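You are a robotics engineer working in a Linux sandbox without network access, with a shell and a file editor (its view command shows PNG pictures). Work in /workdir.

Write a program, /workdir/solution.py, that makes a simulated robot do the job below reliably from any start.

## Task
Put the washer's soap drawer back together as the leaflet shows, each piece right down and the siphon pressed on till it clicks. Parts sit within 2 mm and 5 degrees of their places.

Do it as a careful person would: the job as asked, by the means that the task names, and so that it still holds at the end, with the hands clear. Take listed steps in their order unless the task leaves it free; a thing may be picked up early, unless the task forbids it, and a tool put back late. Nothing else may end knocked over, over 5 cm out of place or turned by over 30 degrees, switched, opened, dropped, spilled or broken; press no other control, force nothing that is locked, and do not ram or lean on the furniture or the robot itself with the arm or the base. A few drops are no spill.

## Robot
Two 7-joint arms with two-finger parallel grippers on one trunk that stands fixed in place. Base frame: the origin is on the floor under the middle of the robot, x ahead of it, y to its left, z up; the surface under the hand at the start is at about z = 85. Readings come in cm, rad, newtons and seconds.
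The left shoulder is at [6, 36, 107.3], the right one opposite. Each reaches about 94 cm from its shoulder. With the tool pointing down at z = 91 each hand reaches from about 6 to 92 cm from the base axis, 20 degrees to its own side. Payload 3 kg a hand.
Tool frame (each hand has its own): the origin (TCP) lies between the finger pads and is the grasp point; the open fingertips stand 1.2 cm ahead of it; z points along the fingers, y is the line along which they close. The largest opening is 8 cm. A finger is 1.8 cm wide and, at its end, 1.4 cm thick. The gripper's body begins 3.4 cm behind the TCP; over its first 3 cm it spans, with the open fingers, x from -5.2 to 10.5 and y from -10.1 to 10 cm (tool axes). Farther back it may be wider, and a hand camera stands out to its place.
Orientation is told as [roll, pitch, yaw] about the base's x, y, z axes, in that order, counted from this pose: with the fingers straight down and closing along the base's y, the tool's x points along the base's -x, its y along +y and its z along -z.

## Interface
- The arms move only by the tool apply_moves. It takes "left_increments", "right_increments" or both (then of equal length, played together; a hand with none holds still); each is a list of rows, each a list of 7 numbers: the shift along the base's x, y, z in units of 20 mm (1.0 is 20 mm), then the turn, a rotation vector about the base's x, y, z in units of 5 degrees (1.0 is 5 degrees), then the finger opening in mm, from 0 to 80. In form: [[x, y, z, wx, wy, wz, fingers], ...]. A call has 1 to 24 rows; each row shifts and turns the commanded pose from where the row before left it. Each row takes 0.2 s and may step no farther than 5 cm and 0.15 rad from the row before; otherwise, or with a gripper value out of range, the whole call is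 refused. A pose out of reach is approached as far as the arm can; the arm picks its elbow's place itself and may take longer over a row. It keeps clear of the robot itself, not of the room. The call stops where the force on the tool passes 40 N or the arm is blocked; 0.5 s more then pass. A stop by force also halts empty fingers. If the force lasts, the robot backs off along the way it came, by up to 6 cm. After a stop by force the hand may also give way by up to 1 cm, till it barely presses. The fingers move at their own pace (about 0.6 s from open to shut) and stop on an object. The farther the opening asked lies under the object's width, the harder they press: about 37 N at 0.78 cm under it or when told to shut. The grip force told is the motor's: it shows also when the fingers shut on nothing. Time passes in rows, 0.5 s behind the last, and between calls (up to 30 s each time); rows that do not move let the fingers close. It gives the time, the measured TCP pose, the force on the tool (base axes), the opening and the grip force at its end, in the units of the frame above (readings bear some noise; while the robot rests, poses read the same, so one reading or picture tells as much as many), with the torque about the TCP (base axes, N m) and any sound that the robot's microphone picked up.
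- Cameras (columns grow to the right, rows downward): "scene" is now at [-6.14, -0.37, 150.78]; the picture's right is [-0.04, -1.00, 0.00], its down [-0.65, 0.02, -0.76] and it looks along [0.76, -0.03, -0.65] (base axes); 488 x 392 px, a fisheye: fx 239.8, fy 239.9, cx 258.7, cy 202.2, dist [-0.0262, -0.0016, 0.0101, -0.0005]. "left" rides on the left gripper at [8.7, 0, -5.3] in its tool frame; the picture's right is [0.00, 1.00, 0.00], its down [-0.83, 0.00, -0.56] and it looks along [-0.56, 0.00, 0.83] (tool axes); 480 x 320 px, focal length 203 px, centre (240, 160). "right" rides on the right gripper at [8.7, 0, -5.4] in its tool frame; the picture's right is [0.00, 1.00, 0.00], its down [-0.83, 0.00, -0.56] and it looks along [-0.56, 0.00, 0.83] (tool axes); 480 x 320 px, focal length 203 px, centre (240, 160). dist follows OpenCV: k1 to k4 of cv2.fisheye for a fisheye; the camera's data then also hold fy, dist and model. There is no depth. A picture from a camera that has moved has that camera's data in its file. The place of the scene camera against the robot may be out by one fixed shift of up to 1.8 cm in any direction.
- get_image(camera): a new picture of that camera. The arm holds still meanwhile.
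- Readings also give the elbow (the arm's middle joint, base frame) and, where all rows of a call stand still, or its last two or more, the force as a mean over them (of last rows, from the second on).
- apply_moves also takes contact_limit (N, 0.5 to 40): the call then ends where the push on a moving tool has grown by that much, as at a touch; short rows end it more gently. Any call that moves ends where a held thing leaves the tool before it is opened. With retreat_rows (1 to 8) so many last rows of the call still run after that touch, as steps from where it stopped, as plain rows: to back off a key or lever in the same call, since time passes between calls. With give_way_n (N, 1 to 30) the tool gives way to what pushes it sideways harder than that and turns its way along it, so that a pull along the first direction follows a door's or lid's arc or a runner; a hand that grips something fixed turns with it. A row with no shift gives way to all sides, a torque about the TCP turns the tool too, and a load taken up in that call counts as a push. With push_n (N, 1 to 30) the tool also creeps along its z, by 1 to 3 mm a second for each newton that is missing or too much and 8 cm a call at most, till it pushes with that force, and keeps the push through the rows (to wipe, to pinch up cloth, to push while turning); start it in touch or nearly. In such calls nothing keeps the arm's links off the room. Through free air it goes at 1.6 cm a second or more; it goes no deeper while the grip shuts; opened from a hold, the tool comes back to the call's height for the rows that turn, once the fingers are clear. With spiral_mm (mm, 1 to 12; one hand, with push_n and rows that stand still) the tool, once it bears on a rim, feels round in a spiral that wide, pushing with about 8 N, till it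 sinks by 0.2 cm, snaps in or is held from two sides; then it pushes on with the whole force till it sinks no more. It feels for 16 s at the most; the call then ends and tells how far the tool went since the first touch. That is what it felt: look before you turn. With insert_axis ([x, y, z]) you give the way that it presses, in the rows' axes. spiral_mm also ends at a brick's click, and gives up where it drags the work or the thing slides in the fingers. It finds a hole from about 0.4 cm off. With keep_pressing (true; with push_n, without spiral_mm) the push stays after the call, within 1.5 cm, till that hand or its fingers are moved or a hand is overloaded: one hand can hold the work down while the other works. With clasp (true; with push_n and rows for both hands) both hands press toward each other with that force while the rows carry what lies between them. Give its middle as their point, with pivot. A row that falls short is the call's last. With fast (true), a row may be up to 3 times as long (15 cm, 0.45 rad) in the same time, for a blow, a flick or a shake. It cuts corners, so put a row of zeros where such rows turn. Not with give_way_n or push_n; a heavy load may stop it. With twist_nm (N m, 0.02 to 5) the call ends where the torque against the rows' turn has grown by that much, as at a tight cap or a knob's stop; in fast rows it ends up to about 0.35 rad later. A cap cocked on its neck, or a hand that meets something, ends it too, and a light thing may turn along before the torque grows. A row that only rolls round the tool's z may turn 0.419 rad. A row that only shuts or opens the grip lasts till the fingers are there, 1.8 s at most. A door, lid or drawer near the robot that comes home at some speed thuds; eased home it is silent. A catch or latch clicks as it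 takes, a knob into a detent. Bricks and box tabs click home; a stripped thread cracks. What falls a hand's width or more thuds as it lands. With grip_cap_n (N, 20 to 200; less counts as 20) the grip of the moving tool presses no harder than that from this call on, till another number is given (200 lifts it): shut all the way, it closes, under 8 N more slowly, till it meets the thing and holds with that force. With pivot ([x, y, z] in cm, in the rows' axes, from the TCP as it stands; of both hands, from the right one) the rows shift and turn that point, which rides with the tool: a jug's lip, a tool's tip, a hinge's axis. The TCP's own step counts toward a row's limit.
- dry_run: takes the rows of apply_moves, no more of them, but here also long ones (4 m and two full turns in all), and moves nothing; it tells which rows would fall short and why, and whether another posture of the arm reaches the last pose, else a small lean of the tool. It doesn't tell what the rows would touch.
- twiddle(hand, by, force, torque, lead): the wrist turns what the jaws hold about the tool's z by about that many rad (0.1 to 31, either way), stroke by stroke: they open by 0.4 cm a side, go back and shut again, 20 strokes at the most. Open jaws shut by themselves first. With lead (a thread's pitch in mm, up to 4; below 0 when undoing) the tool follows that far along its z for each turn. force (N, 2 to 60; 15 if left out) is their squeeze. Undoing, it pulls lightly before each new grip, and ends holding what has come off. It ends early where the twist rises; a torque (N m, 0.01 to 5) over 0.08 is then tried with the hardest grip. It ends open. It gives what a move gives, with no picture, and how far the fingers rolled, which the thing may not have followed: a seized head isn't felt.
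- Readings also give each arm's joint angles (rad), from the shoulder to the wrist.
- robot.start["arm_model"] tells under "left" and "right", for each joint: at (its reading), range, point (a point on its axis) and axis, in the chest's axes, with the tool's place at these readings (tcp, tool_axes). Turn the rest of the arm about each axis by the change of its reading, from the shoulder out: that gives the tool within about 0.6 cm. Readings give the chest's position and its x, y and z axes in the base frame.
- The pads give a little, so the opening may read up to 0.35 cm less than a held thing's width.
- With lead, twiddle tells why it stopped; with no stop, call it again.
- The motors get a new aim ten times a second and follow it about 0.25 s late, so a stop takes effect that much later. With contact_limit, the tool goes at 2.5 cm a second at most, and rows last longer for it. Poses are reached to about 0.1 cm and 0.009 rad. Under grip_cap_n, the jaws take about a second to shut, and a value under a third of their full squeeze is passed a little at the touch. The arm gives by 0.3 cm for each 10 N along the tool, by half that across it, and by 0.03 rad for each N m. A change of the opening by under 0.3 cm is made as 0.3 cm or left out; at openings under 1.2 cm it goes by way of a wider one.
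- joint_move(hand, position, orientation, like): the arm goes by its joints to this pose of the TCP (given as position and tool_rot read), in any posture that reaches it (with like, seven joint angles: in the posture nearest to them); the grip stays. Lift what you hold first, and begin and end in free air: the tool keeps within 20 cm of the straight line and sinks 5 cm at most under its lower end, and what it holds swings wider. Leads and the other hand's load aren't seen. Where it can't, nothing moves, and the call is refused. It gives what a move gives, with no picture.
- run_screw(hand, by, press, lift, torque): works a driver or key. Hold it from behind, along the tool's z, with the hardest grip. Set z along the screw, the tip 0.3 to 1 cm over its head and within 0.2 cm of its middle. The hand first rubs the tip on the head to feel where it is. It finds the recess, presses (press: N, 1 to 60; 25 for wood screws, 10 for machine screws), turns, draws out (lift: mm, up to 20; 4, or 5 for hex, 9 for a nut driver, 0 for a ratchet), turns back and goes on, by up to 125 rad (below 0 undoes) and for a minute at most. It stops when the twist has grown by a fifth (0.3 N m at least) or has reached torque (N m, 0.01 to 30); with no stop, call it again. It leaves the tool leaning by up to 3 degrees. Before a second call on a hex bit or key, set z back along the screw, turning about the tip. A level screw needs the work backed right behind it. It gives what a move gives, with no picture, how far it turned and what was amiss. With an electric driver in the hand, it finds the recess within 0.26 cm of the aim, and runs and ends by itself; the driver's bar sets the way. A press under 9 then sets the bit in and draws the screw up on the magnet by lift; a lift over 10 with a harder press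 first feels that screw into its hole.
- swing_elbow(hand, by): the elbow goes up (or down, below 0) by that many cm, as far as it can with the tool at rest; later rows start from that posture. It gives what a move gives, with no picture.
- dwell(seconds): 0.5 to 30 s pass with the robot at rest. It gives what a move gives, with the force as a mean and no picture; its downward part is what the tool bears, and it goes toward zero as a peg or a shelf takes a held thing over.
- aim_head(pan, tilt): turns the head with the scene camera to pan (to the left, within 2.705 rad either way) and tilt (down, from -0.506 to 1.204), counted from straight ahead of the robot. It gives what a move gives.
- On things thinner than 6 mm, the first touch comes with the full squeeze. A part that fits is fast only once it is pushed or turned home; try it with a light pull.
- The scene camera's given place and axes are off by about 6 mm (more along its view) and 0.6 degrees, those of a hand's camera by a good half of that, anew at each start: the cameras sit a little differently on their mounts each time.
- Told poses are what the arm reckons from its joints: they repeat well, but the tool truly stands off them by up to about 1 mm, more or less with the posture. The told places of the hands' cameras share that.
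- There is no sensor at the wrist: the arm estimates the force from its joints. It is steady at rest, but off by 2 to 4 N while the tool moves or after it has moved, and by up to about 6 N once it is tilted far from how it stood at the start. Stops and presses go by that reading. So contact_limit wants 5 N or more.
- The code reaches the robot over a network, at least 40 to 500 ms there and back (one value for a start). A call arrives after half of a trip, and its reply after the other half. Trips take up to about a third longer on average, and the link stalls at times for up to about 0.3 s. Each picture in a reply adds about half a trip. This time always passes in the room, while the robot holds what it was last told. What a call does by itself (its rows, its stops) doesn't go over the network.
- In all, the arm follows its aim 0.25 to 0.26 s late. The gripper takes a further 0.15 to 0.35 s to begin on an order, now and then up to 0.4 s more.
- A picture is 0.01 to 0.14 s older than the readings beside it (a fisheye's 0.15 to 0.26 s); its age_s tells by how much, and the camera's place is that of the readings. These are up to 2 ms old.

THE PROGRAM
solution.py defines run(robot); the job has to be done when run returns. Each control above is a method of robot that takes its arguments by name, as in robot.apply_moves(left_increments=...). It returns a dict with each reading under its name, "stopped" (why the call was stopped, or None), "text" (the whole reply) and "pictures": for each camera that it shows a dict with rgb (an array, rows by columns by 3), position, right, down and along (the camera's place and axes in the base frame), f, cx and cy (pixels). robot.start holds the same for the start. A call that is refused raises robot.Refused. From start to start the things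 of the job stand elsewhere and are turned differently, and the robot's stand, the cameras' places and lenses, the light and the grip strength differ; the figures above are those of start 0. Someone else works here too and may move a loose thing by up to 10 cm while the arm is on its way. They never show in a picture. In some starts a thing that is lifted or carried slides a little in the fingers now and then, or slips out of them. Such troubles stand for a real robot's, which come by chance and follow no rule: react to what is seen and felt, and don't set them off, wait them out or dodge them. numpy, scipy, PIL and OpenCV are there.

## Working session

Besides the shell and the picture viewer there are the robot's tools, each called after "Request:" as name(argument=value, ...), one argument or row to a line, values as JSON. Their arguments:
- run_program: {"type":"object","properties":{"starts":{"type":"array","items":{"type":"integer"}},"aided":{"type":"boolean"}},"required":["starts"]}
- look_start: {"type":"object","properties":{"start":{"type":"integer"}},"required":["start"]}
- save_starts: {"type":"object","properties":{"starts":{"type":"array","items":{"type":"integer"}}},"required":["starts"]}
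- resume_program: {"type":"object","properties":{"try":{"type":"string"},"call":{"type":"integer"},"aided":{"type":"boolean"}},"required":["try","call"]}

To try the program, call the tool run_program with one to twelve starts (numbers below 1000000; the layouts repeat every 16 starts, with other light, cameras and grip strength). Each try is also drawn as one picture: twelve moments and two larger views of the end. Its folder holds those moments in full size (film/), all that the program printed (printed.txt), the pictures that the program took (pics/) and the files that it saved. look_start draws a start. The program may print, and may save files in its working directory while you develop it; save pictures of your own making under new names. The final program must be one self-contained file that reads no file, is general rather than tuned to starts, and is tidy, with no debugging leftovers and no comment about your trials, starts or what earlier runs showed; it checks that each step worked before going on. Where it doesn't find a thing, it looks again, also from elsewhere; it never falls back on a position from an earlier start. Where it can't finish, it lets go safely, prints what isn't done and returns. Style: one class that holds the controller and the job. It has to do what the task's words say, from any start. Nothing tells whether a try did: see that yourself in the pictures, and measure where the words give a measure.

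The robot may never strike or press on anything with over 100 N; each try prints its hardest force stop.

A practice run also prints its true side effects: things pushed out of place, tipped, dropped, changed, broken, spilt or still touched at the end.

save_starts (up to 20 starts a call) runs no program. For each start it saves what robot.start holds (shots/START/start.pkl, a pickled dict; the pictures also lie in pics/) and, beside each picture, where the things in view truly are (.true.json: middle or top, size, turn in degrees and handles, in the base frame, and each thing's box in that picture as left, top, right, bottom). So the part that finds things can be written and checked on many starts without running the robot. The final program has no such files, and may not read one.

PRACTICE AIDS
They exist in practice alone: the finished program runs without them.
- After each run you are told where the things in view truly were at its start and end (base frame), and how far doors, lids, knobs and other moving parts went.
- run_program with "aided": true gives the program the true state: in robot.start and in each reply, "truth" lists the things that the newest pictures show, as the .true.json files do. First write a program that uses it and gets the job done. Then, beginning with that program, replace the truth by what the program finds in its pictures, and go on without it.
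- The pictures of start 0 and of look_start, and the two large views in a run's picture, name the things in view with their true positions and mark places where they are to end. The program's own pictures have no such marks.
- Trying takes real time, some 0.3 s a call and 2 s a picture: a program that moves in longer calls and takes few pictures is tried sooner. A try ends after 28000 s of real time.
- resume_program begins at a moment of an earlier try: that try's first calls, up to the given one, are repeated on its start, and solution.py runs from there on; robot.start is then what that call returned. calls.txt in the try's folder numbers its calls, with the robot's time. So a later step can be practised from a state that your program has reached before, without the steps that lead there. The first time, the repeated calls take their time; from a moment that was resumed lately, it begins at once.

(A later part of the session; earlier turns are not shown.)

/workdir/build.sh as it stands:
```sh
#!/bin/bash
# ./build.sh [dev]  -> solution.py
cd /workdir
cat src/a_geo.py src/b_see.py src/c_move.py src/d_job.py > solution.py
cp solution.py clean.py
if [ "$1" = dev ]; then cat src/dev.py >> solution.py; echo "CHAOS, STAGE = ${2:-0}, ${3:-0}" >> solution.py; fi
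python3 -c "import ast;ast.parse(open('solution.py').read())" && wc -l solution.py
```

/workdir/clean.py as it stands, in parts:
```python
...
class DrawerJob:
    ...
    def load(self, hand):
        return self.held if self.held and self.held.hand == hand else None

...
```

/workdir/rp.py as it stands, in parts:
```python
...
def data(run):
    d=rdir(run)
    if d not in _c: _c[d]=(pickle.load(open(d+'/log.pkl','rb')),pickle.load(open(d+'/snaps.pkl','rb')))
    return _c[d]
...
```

```bash
cd /workdir && python3 - <<'E'
from rp import *
log=data((28,207))[0]
for n in (308,309,310,311,312,313,343,344,345,346,417,418,419,420,421,447,448,449,450):
    nm,k,o=log[n]
    if nm!='apply_moves': continue
    h='left' if 'left_increments' in k else 'right'
    r=np.array(k[h+'_increments'])
    print(n,h,len(r),'max step',round(np.linalg.norm(r[:,:3],axis=1).max()*2,1),'turn',round(np.linalg.norm(r[:,3:6],axis=1).max()*5,1),o[h+'_finger_gap'],o[h+'_grip_force'],o[h+'_position'],round(o['time']))
E
python3 t14.py 28 | cut -c1-120
```

```text
308 left 4 max step 0.0 turn 0.0 1.57 22.7 [45.49, 22.77, 92.11] 560
309 left 3 max step 0.0 turn 0.0 1.57 23.0 [45.49, 22.76, 92.11] 561
310 left 4 max step 0.7 turn 0.0 1.57 23.2 [45.49, 22.75, 94.07] 562
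312 left 2 max step 0.6 turn 0.0 1.57 22.8 [45.5, 22.74, 95.35] 564
313 left 24 max step 0.5 turn 4.3 0.0 18.2 [48.16, 22.08, 96.0] 567
343 left 4 max step 0.7 turn 0.0 1.57 23.3 [47.71, 21.09, 94.03] 624
345 left 2 max step 0.7 turn 0.0 1.57 23.5 [47.7, 21.11, 95.38] 625
346 left 24 max step 0.3 turn 4.9 0.0 18.4 [49.18, 20.62, 96.09] 628
417 left 14 max step 4.0 turn 4.9 7.97 0.2 [45.46, 43.1, 106.16] 803
419 right 4 max step 1.9 turn 0.0 1.57 23.0 [51.94, -1.71, 99.87] 805
420 right 3 max step 1.4 turn 0.0 1.57 23.5 [48.95, -1.64, 99.81] 806
421 right 24 max step 0.3 turn 4.3 0.0 18.4 [48.93, -1.18, 99.84] 808
447 left 4 max step 0.7 turn 0.0 6.96 22.3 [46.84, 3.05, 88.45] 882
449 left 2 max step 0.7 turn 0.0 6.96 22.7 [46.85, 3.05, 89.72] 884
450 left 15 max step 0.3 turn 4.5 0.0 13.3 [48.09, 1.8, 92.61] 888
(28, 110) 160 siphon HAN L37 t14 [-15.  -5.   9.] -> (array([-26.,   2.,  -0.]), 90)
(28, 202) 150 divider INS L2 t6 [ 3. 17.  8.] -> (array([ 3., 17.,  3.]), 2)
(28, 207) 313 front INS L6 t10 [-17.  22.  10.] -> (array([-18.,  22.,   2.]), 0)
(28, 207) 346 front INS L5 t9 [-16.  21.  10.] -> (array([-18.,  18.,   0.]), 90)
(28, 207) 421 front INS L9 t16 [-17.  -1.  14.] -> (array([-17.,   3.,   0.]), 90)
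(28, 207) 450 front HAN L7 t10 [-18.   2.   7.] -> (array([-16.,  -2.,   1.]), 89)
(28, 207) 507 front UNT L32 t32 [-17. -29.  23.] -> (array([-15., -24.,   2.]), 0)
(28, 777772) 226 siphon HAN L39 t22 [-16.   3.  10.] -> (array([-27.,  21.,  -0.]), 90)
(28, 777772) 388 front INS L31 t11 [-0. 11. 14.] -> (array([-0., 13.,  4.]), 0)
(28, 901232) 70 gate INS L9 t7 [-10.  17.  10.] -> (array([-6., 17.,  3.]), 0)
(28, 901232) 100 gate INS L22 t9 [-12.   4.  12.] -> (array([-21.,   1.,  -1.]), 90)
(28, 901232) 361 cover INS L14 t8 [ -0. -28.   7.] -> (array([  6., -25.,   1.]), 0)
(28, 901232) 455 front INS L6 t14 [-5. 24. 13.] -> (array([-5., 25.,  4.]), 0)
```

```bash
cd /workdir && ./build.sh && cmp solution.py clean.py && awk 'length>120' solution.py; grep -n "truth\|open(\|pickle\|Dev" solution.py; cp solution.py good_029.py; rm -rf src_v029; cp -r src src_v029
```

```text
1734 solution.py
```

Request:
run_program(
  starts=[4001,4018,4035,4052,4069,4086,4103,4120,4137,4154],
)

```text
start 4001: the program ran to its end; ended at 732 s after 370 calls; force stops 0; side effects: none; picture: runs/029_start4001/film.png
truly, at the start (base frame, cm): liquid gate middle [75.3, 21.5, 89.4], turned -90.0 degrees; drawer divider middle [83.8, 21.5, 89.4], turned -90.0 degrees; softener cover middle [75.2, -11.9, 87.3], turned -46.0 degrees; drawer front middle [81.3, 28.7, 89.6], turned -49.0 degrees; softener siphon middle [81.5, -20.8, 87.0], turned 6.0 degrees; laundry brush middle [76.0, 43.0, 87.1], turned -80.0 degrees; soap drawer shell middle [80.5, 4.8, 88.6], turned -90.0 degrees; drawer kit board middle [80.5, 6.0, 86.2], turned -90.0 degrees; leaflet middle [96.7, 20.0, 99.7], turned -90.0 degrees; laundry soap bar middle [76.0, 60.0, 86.7], turned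 -75.0 degrees; button blank middle [76.0, -43.0, 85.9], turned -90.0 degrees
truly, at the end (base frame, cm): liquid gate middle [78.2, 1.3, 89.8], turned -90.0 degrees; drawer divider middle [83.6, 4.8, 89.8], turned -90.0 degrees; softener cover middle [83.5, -0.4, 91.7], turned -90.0 degrees; drawer front middle [80.6, 15.3, 89.8], turned -90.0 degrees; softener siphon middle [83.6, -2.4, 90.1], turned 160.0 degrees; laundry brush middle [76.0, 43.0, 87.1], turned -80.0 degrees; button blank middle [76.0, -43.0, 85.9], turned -90.0 degrees; button blank middle [76.0, -47.0, 85.9], turned -90.0 degrees; laundry soap bar middle [76.0, 60.0, 86.7], turned -75.0 degrees; button blank middle [76.0, -51.0, 85.9], turned -90.0 degrees; button tray middle [78.0, -47.0, 86.2], turned -90.0 degrees; belt buckle middle [80.5, -44.0, 85.7], turned -90.0 degrees; belt buckle middle [80.5, -50.0, 85.7], turned -90.0 degrees; ink pad middle [76.5, -63.0, 85.8], turned -90.0 degrees; plastic jug middle [78.0, 75.9, 91.3], turned 90.0 degrees
truly, parts that move: button press lever turns from 0 (shut) to 45 (open) degrees: -0 at the start, -0 to -0 on the way, -0 at the end; press ram slides from 0 (shut) to 52 (open) mm: -0 at the start, -0 to -0 on the way, -0 at the end; ultrasonic timer turns from 0 (shut) to 270 (open) degrees: 0 at the start, 0 to 0 on the way, 0 at the end; sealer arm turns from -28 (shut) to 0 (open) degrees: -28 at the start, -28 to -28 on the way, -28 at the end; printer switch turns from 0 (shut) to 50 (open) degrees: -0 at the start, -0 to -0 on the way, -0 at the end
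The drawer is back together.

start 4018: the program ran to its end; ended at 1217 s after 615 calls; force stops 0; side effects: none; picture: runs/029_start4018/film.png
truly, at the start (base frame, cm): liquid gate middle [65.3, 21.5, 89.4], turned -90.0 degrees; drawer divider middle [73.8, 21.5, 89.4], turned -90.0 degrees; softener cover middle [64.1, -22.9, 87.2], turned -51.0 degrees; drawer front middle [72.5, 28.9, 89.6], turned -56.0 degrees; softener siphon middle [78.9, -4.5, 87.0], turned 86.0 degrees; laundry brush middle [66.0, 43.0, 87.1], turned -80.0 degrees; leaflet middle [86.7, 20.0, 99.7], turned -90.0 degrees; laundry soap bar middle [66.0, 60.0, 86.7], turned -75.0 degrees; soap drawer shell middle [70.5, 4.8, 88.6], turned -90.0 degrees; drawer kit board middle [70.5, 6.0, 86.2], turned -90.0 degrees; print key middle [96.0, 47.0, 95.7], slid to -0.0 (shut 0.0, open 0.3); button press lever middle [94.3, -10.1, 114.2], turned to -0.0 degrees (shut 0.0, open 45.0); printer switch middle [96.3, 53.0, 96.5], turned to -0.0 degrees (shut 0.0, open 50.0)
truly, at the end (base frame, cm): liquid gate middle [68.1, 1.4, 89.8], turned -90.0 degrees; drawer divider middle [73.5, 4.9, 89.8], turned -90.0 degrees; softener cover middle [73.4, -0.2, 91.7], turned -90.0 degrees; drawer front middle [70.4, 15.4, 89.8], turned -90.0 degrees; softener siphon middle [73.5, -2.3, 90.1], turned 83.0 degrees; laundry brush middle [66.0, 43.0, 87.1], turned -80.0 degrees; button blank middle [66.0, -43.0, 85.9], turned -90.0 degrees; laundry soap bar middle [66.0, 60.0, 86.7], turned -75.0 degrees; button blank middle [66.0, -47.0, 85.9], turned -90.0 degrees; button tray middle [68.0, -47.0, 86.2], turned -90.0 degrees; button blank middle [66.0, -51.0, 85.9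], turned -90.0 degrees; belt buckle middle [70.5, -44.0, 85.7], turned -90.0 degrees; belt buckle middle [70.5, -50.0, 85.7], turned -90.0 degrees; ink pad middle [66.5, -63.0, 85.8], turned -90.0 degrees; plastic jug middle [68.0, 75.9, 91.3], turned 90.0 degrees
truly, parts that move: print key slides from 0 (shut) to 3 (open) mm: -0 at the start, -0 to -0 on the way, -0 at the end; button press lever turns from 0 (shut) to 45 (open) degrees: -0 at the start, -0 to -0 on the way, -0 at the end; printer switch turns from 0 (shut) to 50 (open) degrees: -0 at the start, -0 to -0 on the way, -0 at the end; laundry scale tare button slides from 0 (shut) to 2 (open) mm: -0 at the start, -0 to -0 on the way, -0 at the end; press ram slides from 0 (shut) to 52 (open) mm: -0 at the start, -0 to -0 on the way, -0 at the end; ultrasonic timer turns from 0 (shut) to 270 (open) degrees: 0 at the start, 0 to 0 on the way, 0 at the end; till key 2 slides from 0 (shut) to 3 (open) mm: -0 at the start, -0 to -0 on the way, -0 at the end; sealer arm turns from -28 (shut) to 0 (open) degrees: -28 at the start, -28 to -28 on the way, -28 at the end
Setback: the siphon has slipped out of the fingers.
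Setback: the siphon has slipped out of the fingers.
Setback: the front has slipped out of the fingers.
Setback: the front has slipped out of the fingers.
Setback: the front has slipped out of the fingers.
Setback: the front has slipped out of the fingers.
The drawer is back together.

start 4035: the program ran to its end; ended at 936 s after 389 calls; force stops 0; side effects: sd divider on the floor; picture: runs/029_start4035/film.png
truly, at the start (base frame, cm): liquid gate middle [65.3, 11.5, 89.4], turned -90.0 degrees; drawer divider middle [73.8, 11.5, 89.4], turned -90.0 degrees; softener cover middle [63.3, -31.2, 87.4], turned 46.0 degrees; drawer front middle [62.3, 20.7, 89.6], turned -68.0 degrees; softener siphon middle [87.3, -27.5, 85.9], turned -11.0 degrees; laundry brush middle [66.0, 33.0, 87.1], turned -80.0 degrees; soap drawer shell middle [70.5, -5.2, 88.6], turned -90.0 degrees; button blank middle [66.0, -53.0, 85.9], turned -90.0 degrees; drawer kit board middle [70.5, -4.0, 86.2], turned -90.0 degrees; button blank middle [66.0, -57.0, 85.9], turned -90.0 degrees; belt buckle middle [70.5, -54.0, 85.7], turned -90.0 degrees; leaflet middle [86.7, 10.0, 99.7], turned -90.0 degrees; laundry soap bar middle [66.0, 50.0, 86.7], turned -75.0 degrees; button tray middle [68.0, -57.0, 86.2], turned -90.0 degrees
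truly, at the end (base frame, cm): liquid gate middle [68.1, -8.7, 89.8], turned -90.0 degrees; softener cover middle [63.3, -31.2, 87.4], turned 46.0 degrees; drawer front middle [62.3, 20.7, 89.6], turned -68.0 degrees; softener siphon middle [87.3, -27.5, 85.9], turned -11.0 degrees; laundry brush middle [66.0, 33.0, 87.1], turned -80.0 degrees; button blank middle [66.0, -53.0, 85.9], turned -90.0 degrees; laundry soap bar middle [66.0, 50.0, 86.7], turned -75.0 degrees; button blank middle [66.0, -57.0, 85.9], turned -90.0 degrees; button tray middle [68.0, -57.0, 86.2], turned -90.0 degrees; button blank middle [66.0, -61.0, 85.9], turned -90.0 degrees; belt buckle middle [70.5, -54.0, 85.7], turned -90.0 degrees; belt buckle middle [70.5, -60.0, 85.7], turned -90.0 degrees; ink pad middle [66.5, -73.0, 85.8], turned -90.0 degrees; plastic jug middle [68.0, 65.9, 91.3], turned 90.0 degrees
truly, parts that move: laundry scale tare button slides from 0 (shut) to 2 (open) mm: -0 at the start, -0 to -0 on the way, -0 at the end; button press lever turns from 0 (shut) to 45 (open) degrees: -0 at the start, -0 to -0 on the way, -0 at the end; press ram slides from 0 (shut) to 52 (open) mm: -0 at the start, -0 to -0 on the way, -0 at the end; ultrasonic timer turns from 0 (shut) to 270 (open) degrees: 0 at the start, 0 to 0 on the way, 0 at the end; sealer arm turns from -28 (shut) to 0 (open) degrees: -28 at the start, -28 to -28 on the way, -28 at the end; printer switch turns from 0 (shut) to 50 (open) degrees: -0 at the start, -0 to -0 on the way, -0 at the end; print key slides from 0 (shut) to 3 (open) mm: -0 at the start, -0 to -0 on the way, -0 at the end; till drawer slides from 0 (shut) to 140 (open) mm: 0 at the start, 0 to 0 on the way, 0 at the end
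Setback: the divider has slipped out of the fingers.
Setback: the divider has slipped out of the fingers.
Setback: there is no way to take the divider.
Setback: there is no way to take the divider.
Giving up: there is no way to take the divider.
Not done: divider, siphon, cover, front.

start 4052: the program ran to its end; ended at 591 s after 309 calls; force stops 0; side effects: none; picture: runs/029_start4052/film.png
truly, at the start (base frame, cm): liquid gate middle [60.3, 6.5, 89.4], turned -90.0 degrees; drawer divider middle [68.8, 6.5, 89.4], turned -90.0 degrees; softener cover middle [64.7, -35.1, 87.3], turned -104.0 degrees; drawer front middle [54.7, 10.0, 89.4], turned -86.0 degrees; softener siphon middle [73.6, -24.4, 87.0], turned 134.0 degrees; laundry brush middle [61.0, 28.0, 87.1], turned -80.0 degrees; leaflet middle [81.7, 5.0, 99.7], turned -90.0 degrees; soap drawer shell middle [65.5, -10.2, 88.6], turned -90.0 degrees; drawer kit board middle [65.5, -9.0, 86.2], turned -90.0 degrees; laundry soap bar middle [61.0, 45.0, 86.7], turned -75.0 degrees; button press lever middle [89.3, -25.1, 114.2], turned to -0.0 degrees (shut 0.0, open 45.0); press ram middle [90.0, -22.0, 99.8], slid to -0.0 (shut 0.0, open 5.2); print key middle [91.0, 32.0, 95.7], slid to -0.0 (shut 0.0, open 0.3)
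truly, at the end (base frame, cm): liquid gate middle [63.4, -14.1, 89.8], turned 90.0 degrees; drawer divider middle [68.6, -10.5, 89.8], turned -90.0 degrees; softener cover middle [68.7, -15.7, 91.7], turned -90.0 degrees; drawer front middle [65.6, -0.1, 89.8], turned -90.0 degrees; softener siphon middle [68.7, -17.8, 90.1], turned 167.0 degrees; laundry brush middle [61.0, 28.0, 87.1], turned -80.0 degrees; button blank middle [61.0, -58.0, 85.9], turned -90.0 degrees; laundry soap bar middle [61.0, 45.0, 86.7], turned -75.0 degrees; button blank middle [61.0, -62.0, 85.9], turned -90.0 degrees; button tray middle [63.0, -62.0, 86.2], turned -90.0 degrees; button blank middle [61.0, -66.0, 85.9], turned -90.0 degrees; belt buckle middle [65.5, -59.0, 85.7], turned -90.0 degrees; belt buckle middle [65.5, -65.0, 85.7], turned -90.0 degrees; ink pad middle [61.5, -78.0, 85.8], turned -90.0 degrees; plastic jug middle [63.0, 60.9, 91.3], turned 90.0 degrees; ultrasonic timer middle [85.7, -46.5, 89.6], turned to 0.0 degrees (shut 0.0, open 270.0)
truly, parts that move: button press lever turns from 0 (shut) to 45 (open) degrees: -0 at the start, -0 to -0 on the way, -0 at the end; press ram slides from 0 (shut) to 52 (open) mm: -0 at the start, -0 to -0 on the way, -0 at the end; print key slides from 0 (shut) to 3 (open) mm: -0 at the start, -0 to -0 on the way, -0 at the end; laundry scale tare button slides from 0 (shut) to 2 (open) mm: -0 at the start, -0 to -0 on the way, -0 at the end; sealer arm turns from -28 (shut) to 0 (open) degrees: -28 at the start, -28 to -28 on the way, -28 at the end; ultrasonic timer turns from 0 (shut) to 270 (open) degrees: 0 at the start, 0 to 0 on the way, 0 at the end; printer switch turns from 0 (shut) to 50 (open) degrees: -0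 at the start, -0 to -0 on the way, -0 at the end
The drawer is back together.

start 4069: the program ran to its end; ended at 1352 s after 565 calls; force stops 0; side effects: none; picture: runs/029_start4069/film.png
truly, at the start (base frame, cm): liquid gate middle [60.3, 21.5, 89.4], turned -90.0 degrees; drawer divider middle [68.8, 21.5, 89.4], turned -90.0 degrees; softener cover middle [64.4, -22.2, 87.3], turned -75.0 degrees; drawer front middle [60.0, 28.4, 89.6], turned -104.0 degrees; softener siphon middle [67.7, -9.3, 87.0], turned 64.0 degrees; laundry brush middle [61.0, 43.0, 87.1], turned -80.0 degrees; button press lever middle [89.3, -10.1, 114.2], turned to -0.0 degrees (shut 0.0, open 45.0); leaflet middle [81.7, 20.0, 99.7], turned -90.0 degrees; soap drawer shell middle [65.5, 4.8, 88.6], turned -90.0 degrees; drawer kit board middle [65.5, 6.0, 86.2], turned -90.0 degrees; button blank middle [61.0, -43.0, 85.9], turned -90.0 degrees
truly, at the end (base frame, cm): liquid gate middle [63.2, 1.4, 89.8], turned -90.0 degrees; softener cover middle [68.6, -0.2, 91.7], turned -90.0 degrees; drawer front middle [65.5, 15.4, 89.8], turned -90.0 degrees; softener siphon middle [68.5, -2.3, 90.1], turned -179.0 degrees; laundry brush middle [61.0, 43.0, 87.1], turned -80.0 degrees; button blank middle [61.0, -43.0, 85.9], turned -90.0 degrees; laundry soap bar middle [61.0, 60.0, 86.7], turned -75.0 degrees; button blank middle [61.0, -47.0, 85.9], turned -90.0 degrees; button tray middle [63.0, -47.0, 86.2], turned -90.0 degrees; button blank middle [61.0, -51.0, 85.9], turned -90.0 degrees; belt buckle middle [65.5, -44.0, 85.7], turned -90.0 degrees; belt buckle middle [65.5, -50.0, 85.7], turned -90.0 degrees; ink pad middle [61.5,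 -63.0, 85.8], turned -90.0 degrees; plastic jug middle [63.0, 75.9, 91.3], turned 90.0 degrees; ultrasonic timer middle [85.7, -31.5, 89.6], turned to 0.0 degrees (shut 0.0, open 270.0); paid stamp middle [61.0, -73.0, 88.9], turned -90.0 degrees
truly, parts that move: button press lever turns from 0 (shut) to 45 (open) degrees: -0 at the start, -0 to -0 on the way, -0 at the end; laundry scale tare button slides from 0 (shut) to 2 (open) mm: -0 at the start, -0 to -0 on the way, -0 at the end; press ram slides from 0 (shut) to 52 (open) mm: -0 at the start, -0 to -0 on the way, -0 at the end; ultrasonic timer turns from 0 (shut) to 270 (open) degrees: 0 at the start, 0 to 0 on the way, 0 at the end; till key 2 slides from 0 (shut) to 3 (open) mm: -0 at the start, -0 to -0 on the way, -0 at the end; sealer arm turns from -28 (shut) to 0 (open) degrees: -28 at the start, -28 to -28 on the way, -28 at the end; print key slides from 0 (shut) to 3 (open) mm: -0 at the start, -0 to -0 on the way, -0 at the end; printer switch turns from 0 (shut) to 50 (open) degrees: -0 at the start, -0 to -0 on the way, -0 at the end
Setback: the front has slipped out of the fingers.
Setback: the front has slipped out of the fingers.
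Setback: the front has slipped out of the fingers.
Setback: the front has slipped out of the fingers.
Setback: the front has slipped out of the fingers.
Setback: not where it was: front.
The drawer is back together.

start 4086: the program ran to its end; ended at 992 s after 441 calls; force stops 0; side effects: none; picture: runs/029_start4086/film.png
truly, at the start (base frame, cm): liquid gate middle [65.3, 11.5, 89.4], turned -90.0 degrees; drawer divider middle [73.8, 11.5, 89.4], turned -90.0 degrees; softener cover middle [68.2, -31.3, 87.3], turned -23.0 degrees; drawer front middle [75.7, 21.7, 89.6], turned 170.0 degrees; softener siphon middle [85.5, -17.4, 85.9], turned -129.0 degrees; laundry brush middle [66.0, 33.0, 87.1], turned -80.0 degrees; leaflet middle [86.7, 10.0, 99.7], turned -90.0 degrees; soap drawer shell middle [70.5, -5.2, 88.6], turned -90.0 degrees; drawer kit board middle [70.5, -4.0, 86.2], turned -90.0 degrees; button blank middle [66.0, -53.0, 85.9], turned -90.0 degrees; laundry soap bar middle [66.0, 50.0, 86.7], turned -75.0 degrees; button blank middle [66.0, -57.0, 85.9], turned -90.0 degrees
truly, at the end (base frame, cm): liquid gate middle [68.2, -8.8, 89.8], turned -90.0 degrees; drawer divider middle [73.6, -5.2, 89.8], turned -90.0 degrees; softener cover middle [73.6, -10.3, 91.7], turned -90.0 degrees; drawer front middle [70.6, 5.3, 89.8], turned -90.0 degrees; softener siphon middle [73.6, -12.4, 90.1], turned 81.0 degrees; laundry brush middle [66.0, 33.0, 87.1], turned -80.0 degrees; button blank middle [66.0, -53.0, 85.9], turned -90.0 degrees; laundry soap bar middle [66.0, 50.0, 86.7], turned -75.0 degrees; button blank middle [66.0, -57.0, 85.9], turned -90.0 degrees; button tray middle [68.0, -57.0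, 86.2], turned -90.0 degrees; button blank middle [66.0, -61.0, 85.9], turned -90.0 degrees; belt buckle middle [70.5, -54.0, 85.7], turned -90.0 degrees; belt buckle middle [70.5, -60.0, 85.7], turned -90.0 degrees; ink pad middle [66.5, -73.0, 85.8], turned -90.0 degrees; plastic jug middle [68.0, 65.9, 91.3], turned 90.0 degrees; paid stamp middle [66.0, -83.0, 88.9], turned -90.0 degrees
truly, parts that move: laundry scale tare button slides from 0 (shut) to 2 (open) mm: -0 at the start, -0 to -0 on the way, -0 at the end; button press lever turns from 0 (shut) to 45 (open) degrees: -0 at the start, -0 to -0 on the way, -0 at the end; press ram slides from 0 (shut) to 52 (open) mm: -0 at the start, -0 to -0 on the way, -0 at the end; ultrasonic timer turns from 0 (shut) to 270 (open) degrees: 0 at the start, 0 to 0 on the way, 0 at the end; sealer arm turns from -28 (shut) to 0 (open) degrees: -28 at the start, -28 to -28 on the way, -28 at the end; printer switch turns from 0 (shut) to 50 (open) degrees: -0 at the start, -0 to -0 on the way, -0 at the end; till drawer slides from 0 (shut) to 140 (open) mm: 0 at the start, 0 to 0 on the way, 0 at the end; sealer heat dial turns from 0 (shut) to 240 (open) degrees: 0 at the start, 0 to 0 on the way, 0 at the end
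Setback: the siphon has slipped out of the fingers.
Setback: the siphon has slipped out of the fingers.
Setback: the front has slipped out of the fingers.
The drawer is back together.

start 4103: the program ran to its end; ended at 784 s after 423 calls; force stops 0; side effects: none; picture: runs/029_start4103/film.png
truly, at the start (base frame, cm): liquid gate middle [65.3, 16.5, 89.4], turned -90.0 degrees; drawer divider middle [73.8, 16.5, 89.4], turned -90.0 degrees; softener cover middle [72.5, -20.5, 87.3], turned 12.0 degrees; drawer front middle [64.1, 23.8, 89.6], turned 124.0 degrees; softener siphon middle [82.1, -19.3, 86.4], turned 116.0 degrees; laundry brush middle [66.0, 38.0, 87.1], turned -80.0 degrees; soap drawer shell middle [70.5, -0.2, 88.6], turned -90.0 degrees; button blank middle [66.0, -48.0, 85.9], turned -90.0 degrees; drawer kit board middle [70.5, 1.0, 86.2], turned -90.0 degrees; laundry soap bar middle [66.0, 55.0, 86.7], turned -75.0 degrees; button press lever middle [94.3, -15.1, 114.2], turned to -0.0 degrees (shut 0.0, open 45.0); leaflet middle [86.7, 15.0, 99.7], turned -90.0 degrees; belt buckle middle [70.5, -49.0, 85.7], turned -90.0 degrees; button blank middle [66.0, -52.0, 85.9], turned -90.0 degrees; button tray middle [68.0, -52.0, 86.2], turned -90.0 degrees; press ram middle [95.0, -12.0, 99.8], slid to -0.0 (shut 0.0, open 5.2)
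truly, at the end (base frame, cm): liquid gate middle [68.1, -3.8, 89.8], turned -91.0 degrees; drawer divider middle [73.4, -0.2, 89.8], turned -90.0 degrees; softener cover middle [73.4, -5.4, 91.7], turned -90.0 degrees; drawer front middle [70.4, 10.3, 89.8], turned -90.0 degrees; softener siphon middle [73.4, -7.4, 90.1], turned -91.0 degrees; laundry brush middle [66.0, 38.0, 87.1], turned -80.0 degrees; button blank middle [66.0, -48.0, 85.9], turned -90.0 degrees; laundry soap bar middle [66.0, 55.0, 86.7], turned -75.0 degrees; button blank middle [66.0, -52.0, 85.9], turned -90.0 degrees; button tray middle [68.0, -52.0, 86.2], turned -90.0 degrees; button blank middle [66.0, -56.0, 85.9], turned -90.0 degrees; belt buckle middle [70.5, -49.0, 85.7], turned -90.0 degrees; belt buckle middle [70.5, -55.0, 85.7], turned -90.0 degrees; ink pad middle [66.5, -68.0, 85.8], turned -90.0 degrees; plastic jug middle [68.0, 70.9, 91.3], turned 90.0 degrees; paid stamp middle [66.0, -78.0, 88.9], turned -90.0 degrees
truly, parts that move: button press lever turns from 0 (shut) to 45 (open) degrees: -0 at the start, -0 to -0 on the way, -0 at the end; press ram slides from 0 (shut) to 52 (open) mm: -0 at the start, -0 to -0 on the way, -0 at the end; laundry scale tare button slides from 0 (shut) to 2 (open) mm: -0 at the start, -0 to -0 on the way, -0 at the end; ultrasonic timer turns from 0 (shut) to 270 (open) degrees: 0 at the start, 0 to 0 on the way, 0 at the end; till key 2 slides from 0 (shut) to 3 (open) mm: -0 at the start, -0 to -0 on the way, -0 at the end; sealer arm turns from -28 (shut) to 0 (open) degrees: -28 at the start, -28 to -28 on the way, -28 at the end; till drawer slides from 0 (shut) to 140 (open) mm: 0 at the start, 0 to 0 on the way, 0 at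 the end; sealer heat dial turns from 0 (shut) to 240 (open) degrees: 0 at the start, 0 to 0 on the way, 0 at the end
Setback: the fingers missed the siphon.
The drawer is back together.

start 4120: the program ran to its end; ended at 565 s after 307 calls; force stops 0; side effects: none; picture: runs/029_start4120/film.png
truly, at the start (base frame, cm): liquid gate middle [65.3, 21.5, 89.4], turned -90.0 degrees; drawer divider middle [73.8, 21.5, 89.4], turned -90.0 degrees; softener cover middle [62.9, -12.3, 87.3], turned -108.0 degrees; drawer front middle [70.0, 29.0, 89.6], turned -64.0 degrees; softener siphon middle [79.5, -10.2, 87.0], turned 102.0 degrees; button press lever middle [94.3, -10.1, 114.2], turned to -0.0 degrees (shut 0.0, open 45.0); soap drawer shell middle [70.5, 4.8, 88.6], turned -90.0 degrees; laundry brush middle [66.0, 43.0, 87.1], turned -80.0 degrees; drawer kit board middle [70.5, 6.0, 86.2], turned -90.0 degrees; press ram middle [95.0, -7.0, 99.8], slid to -0.0 (shut 0.0, open 5.2); leaflet middle [86.7, 20.0, 99.7], turned -90.0 degrees; ultrasonic timer middle [90.7, -31.5, 89.6], turned to 0.0 degrees (shut 0.0, open 270.0); button blank middle [66.0, -43.0, 85.9], turned -90.0 degrees; laundry soap bar middle [66.0, 60.0, 86.7], turned -75.0 degrees; belt buckle middle [70.5, -44.0, 85.7], turned -90.0 degrees; print key middle [96.0, 47.0, 95.7], slid to -0.0 (shut 0.0, open 0.3)
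truly, at the end (base frame, cm): liquid gate middle [68.2, 1.3, 89.8], turned 90.0 degrees; drawer divider middle [73.5, 4.8, 89.8], turned -90.0 degrees; softener cover middle [73.5, -0.3, 91.7], turned -90.0 degrees; drawer front middle [70.5, 15.3, 89.8], turned -90.0 degrees; softener siphon middle [73.5, -2.4, 90.1], turned -161.0 degrees; laundry brush middle [66.0, 43.0, 87.1], turned -80.0 degrees; button blank middle [66.0, -43.0, 85.9], turned -90.0 degrees; laundry soap bar middle [66.0, 60.0, 86.7], turned -75.0 degrees; button blank middle [66.0, -47.0, 85.9], turned -90.0 degrees; button tray middle [68.0, -47.0, 86.2], turned -90.0 degrees; button blank middle [66.0, -51.0, 85.9], turned -90.0 degrees; belt buckle middle [70.5, -44.0, 85.7], turned -90.0 degrees; belt buckle middle [70.5, -50.0, 85.7], turned -90.0 degrees; ink pad middle [66.5, -63.0, 85.8], turned -90.0 degrees; plastic jug middle [68.0, 75.9, 91.3], turned 90.0 degrees; paid stamp middle [66.0, -73.0, 88.9], turned -90.0 degrees
truly, parts that move: button press lever turns from 0 (shut) to 45 (open) degrees: -0 at the start, -0 to -0 on the way, -0 at the end; press ram slides from 0 (shut) to 52 (open) mm: -0 at the start, -0 to -0 on the way, -0 at the end; ultrasonic timer turns from 0 (shut) to 270 (open) degrees: 0 at the start, 0 to 0 on the way, 0 at the end; print key slides from 0 (shut) to 3 (open) mm: -0 at the start, -0 to -0 on the way, -0 at the end; laundry scale tare button slides from 0 (shut) to 2 (open) mm: -0 at the start, -0 to -0 on the way, -0 at the end; till key 3 slides from 0 (shut) to 3 (open) mm: -0 at the start, -0 to -0 on the way, -0 at the end; sealer arm turns from -28 (shut) to 0 (open) degrees: -28 at the start, -28 to -28 on the way, -28 at the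 end; printer switch turns from 0 (shut) to 50 (open) degrees: -0 at the start, -0 to -0 on the way, -0 at the end
The drawer is back together.

start 4137: the program ran to its end; ended at 702 s after 378 calls; force stops 0; side effects: none; picture: runs/029_start4137/film.png
truly, at the start (base frame, cm): liquid gate middle [65.3, 16.5, 89.4], turned -90.0 degrees; drawer divider middle [73.8, 16.5, 89.4], turned -90.0 degrees; softener cover middle [80.6, -19.7, 87.2], turned 154.0 degrees; drawer front middle [66.5, 25.3, 89.6], turned -88.0 degrees; softener siphon middle [61.4, -20.3, 87.0], turned 110.0 degrees; laundry brush middle [66.0, 38.0, 87.1], turned -80.0 degrees; soap drawer shell middle [70.5, -0.2, 88.6], turned -90.0 degrees; drawer kit board middle [70.5, 1.0, 86.2], turned -90.0 degrees; leaflet middle [86.7, 15.0, 99.7], turned -90.0 degrees; button blank middle [66.0, -48.0, 85.9], turned -90.0 degrees; laundry soap bar middle [66.0, 55.0, 86.7], turned -75.0 degrees
truly, at the end (base frame, cm): liquid gate middle [68.1, -3.7, 89.8], turned -90.0 degrees; drawer divider middle [73.5, -0.2, 89.8], turned -89.0 degrees; softener cover middle [73.5, -5.4, 91.7], turned -90.0 degrees; drawer front middle [70.5, 10.2, 89.8], turned -90.0 degrees; softener siphon middle [73.5, -7.4, 90.1], turned -151.0 degrees; laundry brush middle [66.0, 38.0, 87.1], turned -80.0 degrees; button blank middle [66.0, -48.0, 85.9], turned -90.0 degrees; laundry soap bar middle [66.0, 55.0, 86.7], turned -75.0 degrees; button blank middle [66.0, -52.0, 85.9], turned -90.0 degrees; button tray middle [68.0, -52.0, 86.2], turned -90.0 degrees; button blank middle [66.0, -56.0, 85.9], turned -90.0 degrees; belt buckle middle [70.5, -49.0, 85.7], turned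 -90.0 degrees; belt buckle middle [70.5, -55.0, 85.7], turned -90.0 degrees; ink pad middle [66.5, -68.0, 85.8], turned -90.0 degrees; plastic jug middle [68.0, 70.9, 91.3], turned 90.0 degrees
truly, parts that move: laundry scale tare button slides from 0 (shut) to 2 (open) mm: -0 at the start, -0 to -0 on the way, -0 at the end; button press lever turns from 0 (shut) to 45 (open) degrees: -0 at the start, -0 to -0 on the way, -0 at the end; press ram slides from 0 (shut) to 52 (open) mm: -0 at the start, -0 to -0 on the way, -0 at the end; ultrasonic timer turns from 0 (shut) to 270 (open) degrees: 0 at the start, 0 to 0 on the way, 0 at the end; till key 3 slides from 0 (shut) to 3 (open) mm: -0 at the start, -0 to -0 on the way, -0 at the end; sealer arm turns from -28 (shut) to 0 (open) degrees: -28 at the start, -28 to -28 on the way, -28 at the end; printer switch turns from 0 (shut) to 50 (open) degrees: -0 at the start, -0 to -0 on the way, -0 at the end; till key 4 slides from 0 (shut) to 3 (open) mm: -0 at the start, -0 to -0 on the way, -0 at the end
Setback: the front has slipped out of the fingers.
Setback: the front has slipped out of the fingers.
The drawer is back together.

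start 4154: the program ran to its end; ended at 649 s after 360 calls; force stops 0; side effects: none; picture: runs/029_start4154/film.png
truly, at the start (base frame, cm): liquid gate middle [60.3, 21.5, 89.4], turned -90.0 degrees; drawer divider middle [68.8, 21.5, 89.4], turned -90.0 degrees; softener cover middle [57.0, -16.8, 87.3], turned -136.0 degrees; drawer front middle [62.6, 26.0, 89.6], turned 78.0 degrees; softener siphon middle [67.6, -16.4, 87.0], turned -171.0 degrees; button press lever middle [89.3, -10.1, 114.2], turned to -0.0 degrees (shut 0.0, open 45.0); laundry brush middle [61.0, 43.0, 87.1], turned -80.0 degrees; button blank middle [61.0, -43.0, 85.9], turned -90.0 degrees; leaflet middle [81.7, 20.0, 99.7], turned -90.0 degrees; belt buckle middle [65.5, -44.0, 85.7], turned -90.0 degrees; press ram middle [90.0, -7.0, 99.8], slid to -0.0 (shut 0.0, open 5.2); ultrasonic timer middle [85.7, -31.5, 89.6], turned to 0.0 degrees (shut 0.0, open 270.0); button blank middle [61.0, -47.0, 85.9], turned -90.0 degrees; button tray middle [63.0, -47.0, 86.2], turned -90.0 degrees; laundry soap bar middle [61.0, 60.0, 86.7], turned -75.0 degrees; sealer arm middle [90.4, 22.4, 102.1], turned to -28.0 degrees (shut -28.0, open 0.0)
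truly, at the end (base frame, cm): liquid gate middle [63.2, 1.1, 89.8], turned -90.0 degrees; drawer divider middle [68.4, 4.7, 89.8], turned -89.0 degrees; softener cover middle [68.5, -0.4, 91.7], turned -89.0 degrees; drawer front middle [65.5, 15.2, 89.8], turned -90.0 degrees; softener siphon middle [68.5, -2.5, 90.1], turned -152.0 degrees; laundry brush middle [61.0, 43.0, 87.1], turned -80.0 degrees; button blank middle [61.0, -43.0, 85.9], turned -90.0 degrees; laundry soap bar middle [61.0, 60.0, 86.7], turned -75.0 degrees; button blank middle [61.0, -47.0, 85.9], turned -90.0 degrees; button tray middle [63.0, -47.0, 86.2], turned -90.0 degrees; button blank middle [61.0, -51.0, 85.9], turned -90.0 degrees; belt buckle middle [65.5, -44.0, 85.7], turned -90.0 degrees; belt buckle middle [65.5, -50.0, 85.7], turned -90.0 degrees; ink pad middle [61.5, -63.0, 85.8], turned -90.0 degrees; plastic jug middle [63.0, 75.9, 91.3], turned 90.0 degrees; ultrasonic timer middle [85.7, -31.5, 89.6], turned to 0.0 degrees (shut 0.0, open 270.0)
truly, parts that move: button press lever turns from 0 (shut) to 45 (open) degrees: -0 at the start, -0 to -0 on the way, -0 at the end; press ram slides from 0 (shut) to 52 (open) mm: -0 at the start, -0 to -0 on the way, -0 at the end; ultrasonic timer turns from 0 (shut) to 270 (open) degrees: 0 at the start, 0 to 0 on the way, 0 at the end; sealer arm turns from -28 (shut) to 0 (open) degrees: -28 at the start, -28 to -28 on the way, -28 at the end; laundry scale tare button slides from 0 (shut) to 2 (open) mm: -0 at the start, -0 to -0 on the way, -0 at the end
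The drawer is back together.
```

```bash
cd /workdir && cat t15.py; ls runs/029_start4069/pics | tail -5; ls runs/029_start4069/film; grep -n "left the tool\|thud" runs/029_start4035/calls.txt | head; sed -n 1,5p runs/029_start4035/calls.txt | cut -c1-200
```

```text
import glob,cv2,numpy as np,sys
ims=[]
for d in sorted(glob.glob(f'runs/{sys.argv[1]}_start*')):
    f=sorted(glob.glob(d+'/pics/*.png'),key=lambda f:int(f.split('/')[-1].split('_')[0]))[-3]
    im=cv2.imread(f)[::-1,::-1][40:280,100:380]; im=cv2.resize(im,None,fx=1.3,fy=1.3,interpolation=cv2.INTER_CUBIC)
    cv2.putText(im,d.split('start')[1],(4,16),0,.6,(0,255,255),2); ims.append(im)
while len(ims)%4: ims.append(np.zeros_like(ims[0]))
cv2.imwrite('v/a.png',np.vstack([np.hstack(ims[i:i+4]) for i in range(0,len(ims),4)]))
613_right.png
617_right.json
617_right.png
620_right.json
620_right.png
00_0s.png
01_33s.png
02_76s.png
03_156s.png
04_221s.png
05_315s.png
06_441s.png
07_615s.png
08_805s.png
09_1011s.png
10_1186s.png
11_1352s.png
1 1.7 s apply_moves
2 3.7 s apply_moves
3 5.1 s apply_moves
4 7.0 s apply_moves
5 8.4 s aim_head
```

View /workdir/runs/029_start4035/film.png

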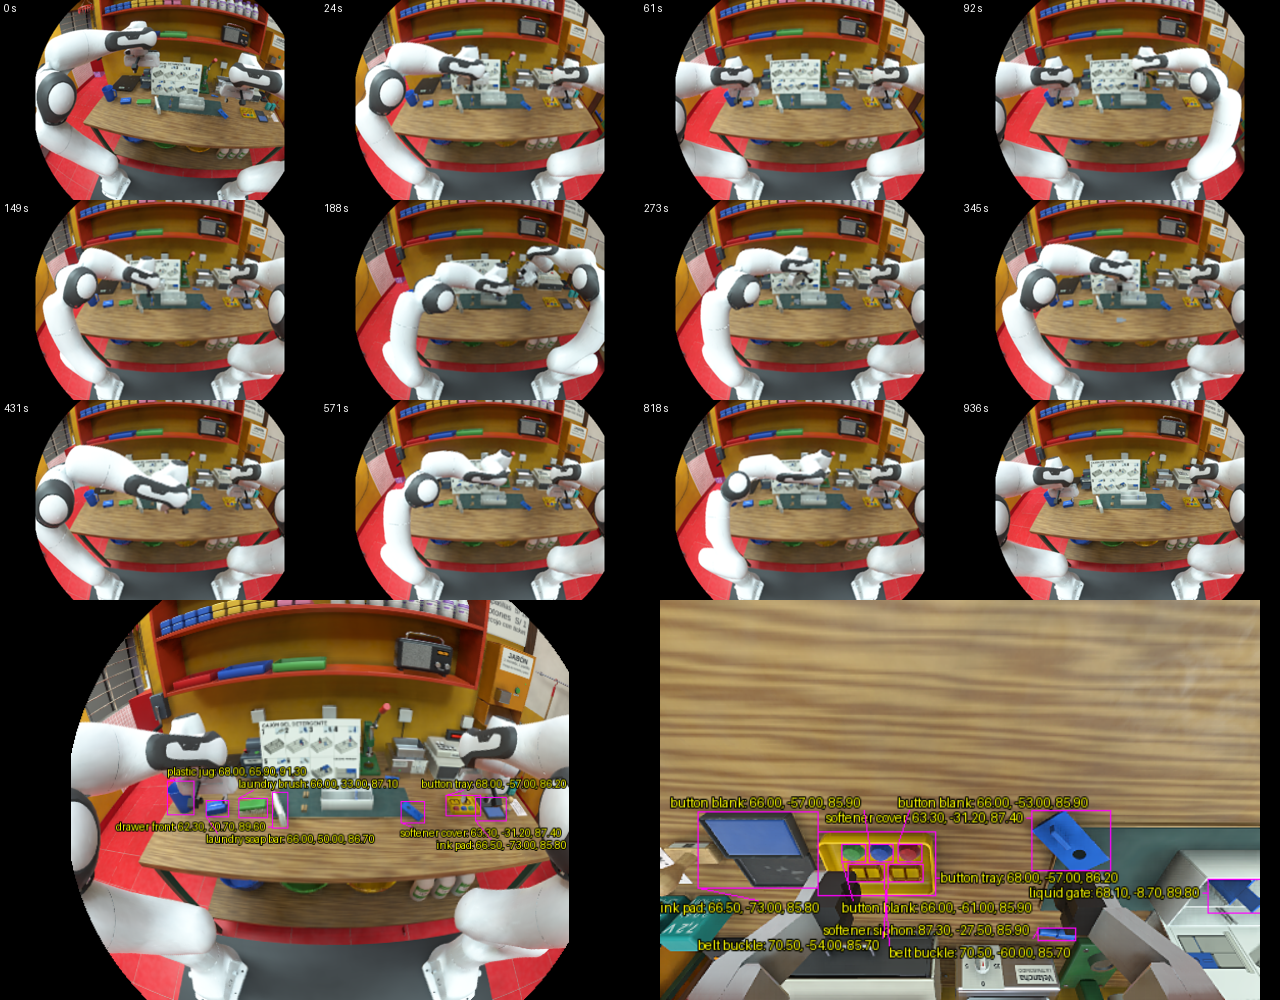

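```bash
cd /workdir && python3 t15.py 029 && cp v/a.png v/b.png; python3 - <<'E'
import glob,json,cv2,numpy as np
d='runs/029_start4035'
fs=sorted(glob.glob(d+'/pics/*.png'),key=lambda f:int(f.split('/')[-1].split('_')[0]))
for f in fs[15:36]:
    p=json.load(open(f[:-3]+'json')); print(f.split('/')[-1],np.round(p['position'],0),np.round(p['along'],1))
E
awk '$2>255 && $2<470 {printf "%s:%s%s ", $1,$2,substr($4,1,1)}' runs/029_start4035/calls.txt
```

```text
065_right.png [ 70. -19. 107.] [-0.   0.6 -0.8]
070_right.png [ 78.   0. 110.] [-0.4 -0.2 -0.9]
079_left.png [ 56.  11. 103.] [ 0.7  0.  -0.7]
098_right.png [ 68. -35. 106.] [-0.   0.9 -0.4]
099_left.png [ 59.  -9. 103.] [ 0.7  0.  -0.7]
116_left.png [ 57.  -5. 106.] [ 0.6 -0.  -0.8]
119_left.png [ 71.   9. 106.] [-0.  -0.6 -0.8]
124_left.png [ 78.  -9. 109.] [-0.4  0.2 -0.9]
130_left.png [ 64.  12. 101.] [ 0.8 -0.  -0.6]
144_left.png [ 57.  12. 107.] [ 0.6 -0.  -0.8]
148_left.png [ 74.  32. 112.] [ 0.  -0.6 -0.8]
151_left.png [ 78.  12. 113.] [-0.2 -0.  -1. ]
157_left.png [ 66.  -3. 107.] [ 0.3  0.5 -0.8]
163_left.png [67. 18. 97.] [ 0.2 -0.8 -0.6]
185_left.png [ 34.   4. 107.] [ 0.6 -0.  -0.8]
188_left.png [ 50.  21. 107.] [ 0.  -0.6 -0.8]
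192_left.png [ 67.   4. 107.] [-0.6  0.  -0.8]
195_left.png [ 54.   6. 113.] [-0.1 -0.1 -1. ]
201_left.png [51. 15. 99.] [-0.  -0.5 -0.9]
216_right.png [ 43. -10. 103.] [ 0.6  0.6 -0.6]
217_left.png [47. 12. 90.] [ 0.2 -1.  -0.2]
121:255.1a 122:255.4g 123:255.9d 124:261.5a 125:261.8g 126:262.3d 127:267.9a 128:273.5a 129:275.3a 130:275.5g 131:285.8d 132:291.4a 133:293.8a 134:295.1a 135:295.4g 136:296.7a 137:299.1a 138:301.1a 139:302.3a 140:304.3a 141:305.6a 142:307.2a 143:311.6d 144:313.1a 145:318.7a 146:320.1a 147:321.9a 148:323.7a 149:326.6a 150:328.6a 151:330.3a 152:330.6d 153:332.1a 154:333.8a 155:334.1g 156:334.6d 157:339.6a 158:339.8g 159:340.3d 160:345.3a 161:345.6g 162:346.1d 163:349.4a 164:349.7g 165:360.3a 166:360.6d 167:365.0a 168:366.2a 169:366.4g 170:367.8a 171:370.4a 172:372.4a 173:373.6a 174:375.5a 175:376.9a 176:378.5a 177:380.1d 178:381.3a 179:386.1a 180:388.3a 181:388.6d 182:392.4a 183:392.6g 184:393.1g 185:396.1a 186:397.3a 187:400.5a 188:402.3a 189:403.0d 190:404.4a 191:408.4a 192:410.6a 193:410.9d 194:412.5a 195:415.5a 196:415.7g 197:416.2d 198:421.2a 199:421.5g 200:422.0d 201:427.6a 202:431.4a 203:431.6g 204:432.1d 205:437.7a 206:443.3a 207:445.7a 208:446.0g 209:451.5d 210:456.5a 211:456.8g 212:457.2d 213:462.8a 214:464.2a 215:464.5g 216:464.9d 217:469.9a 
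```

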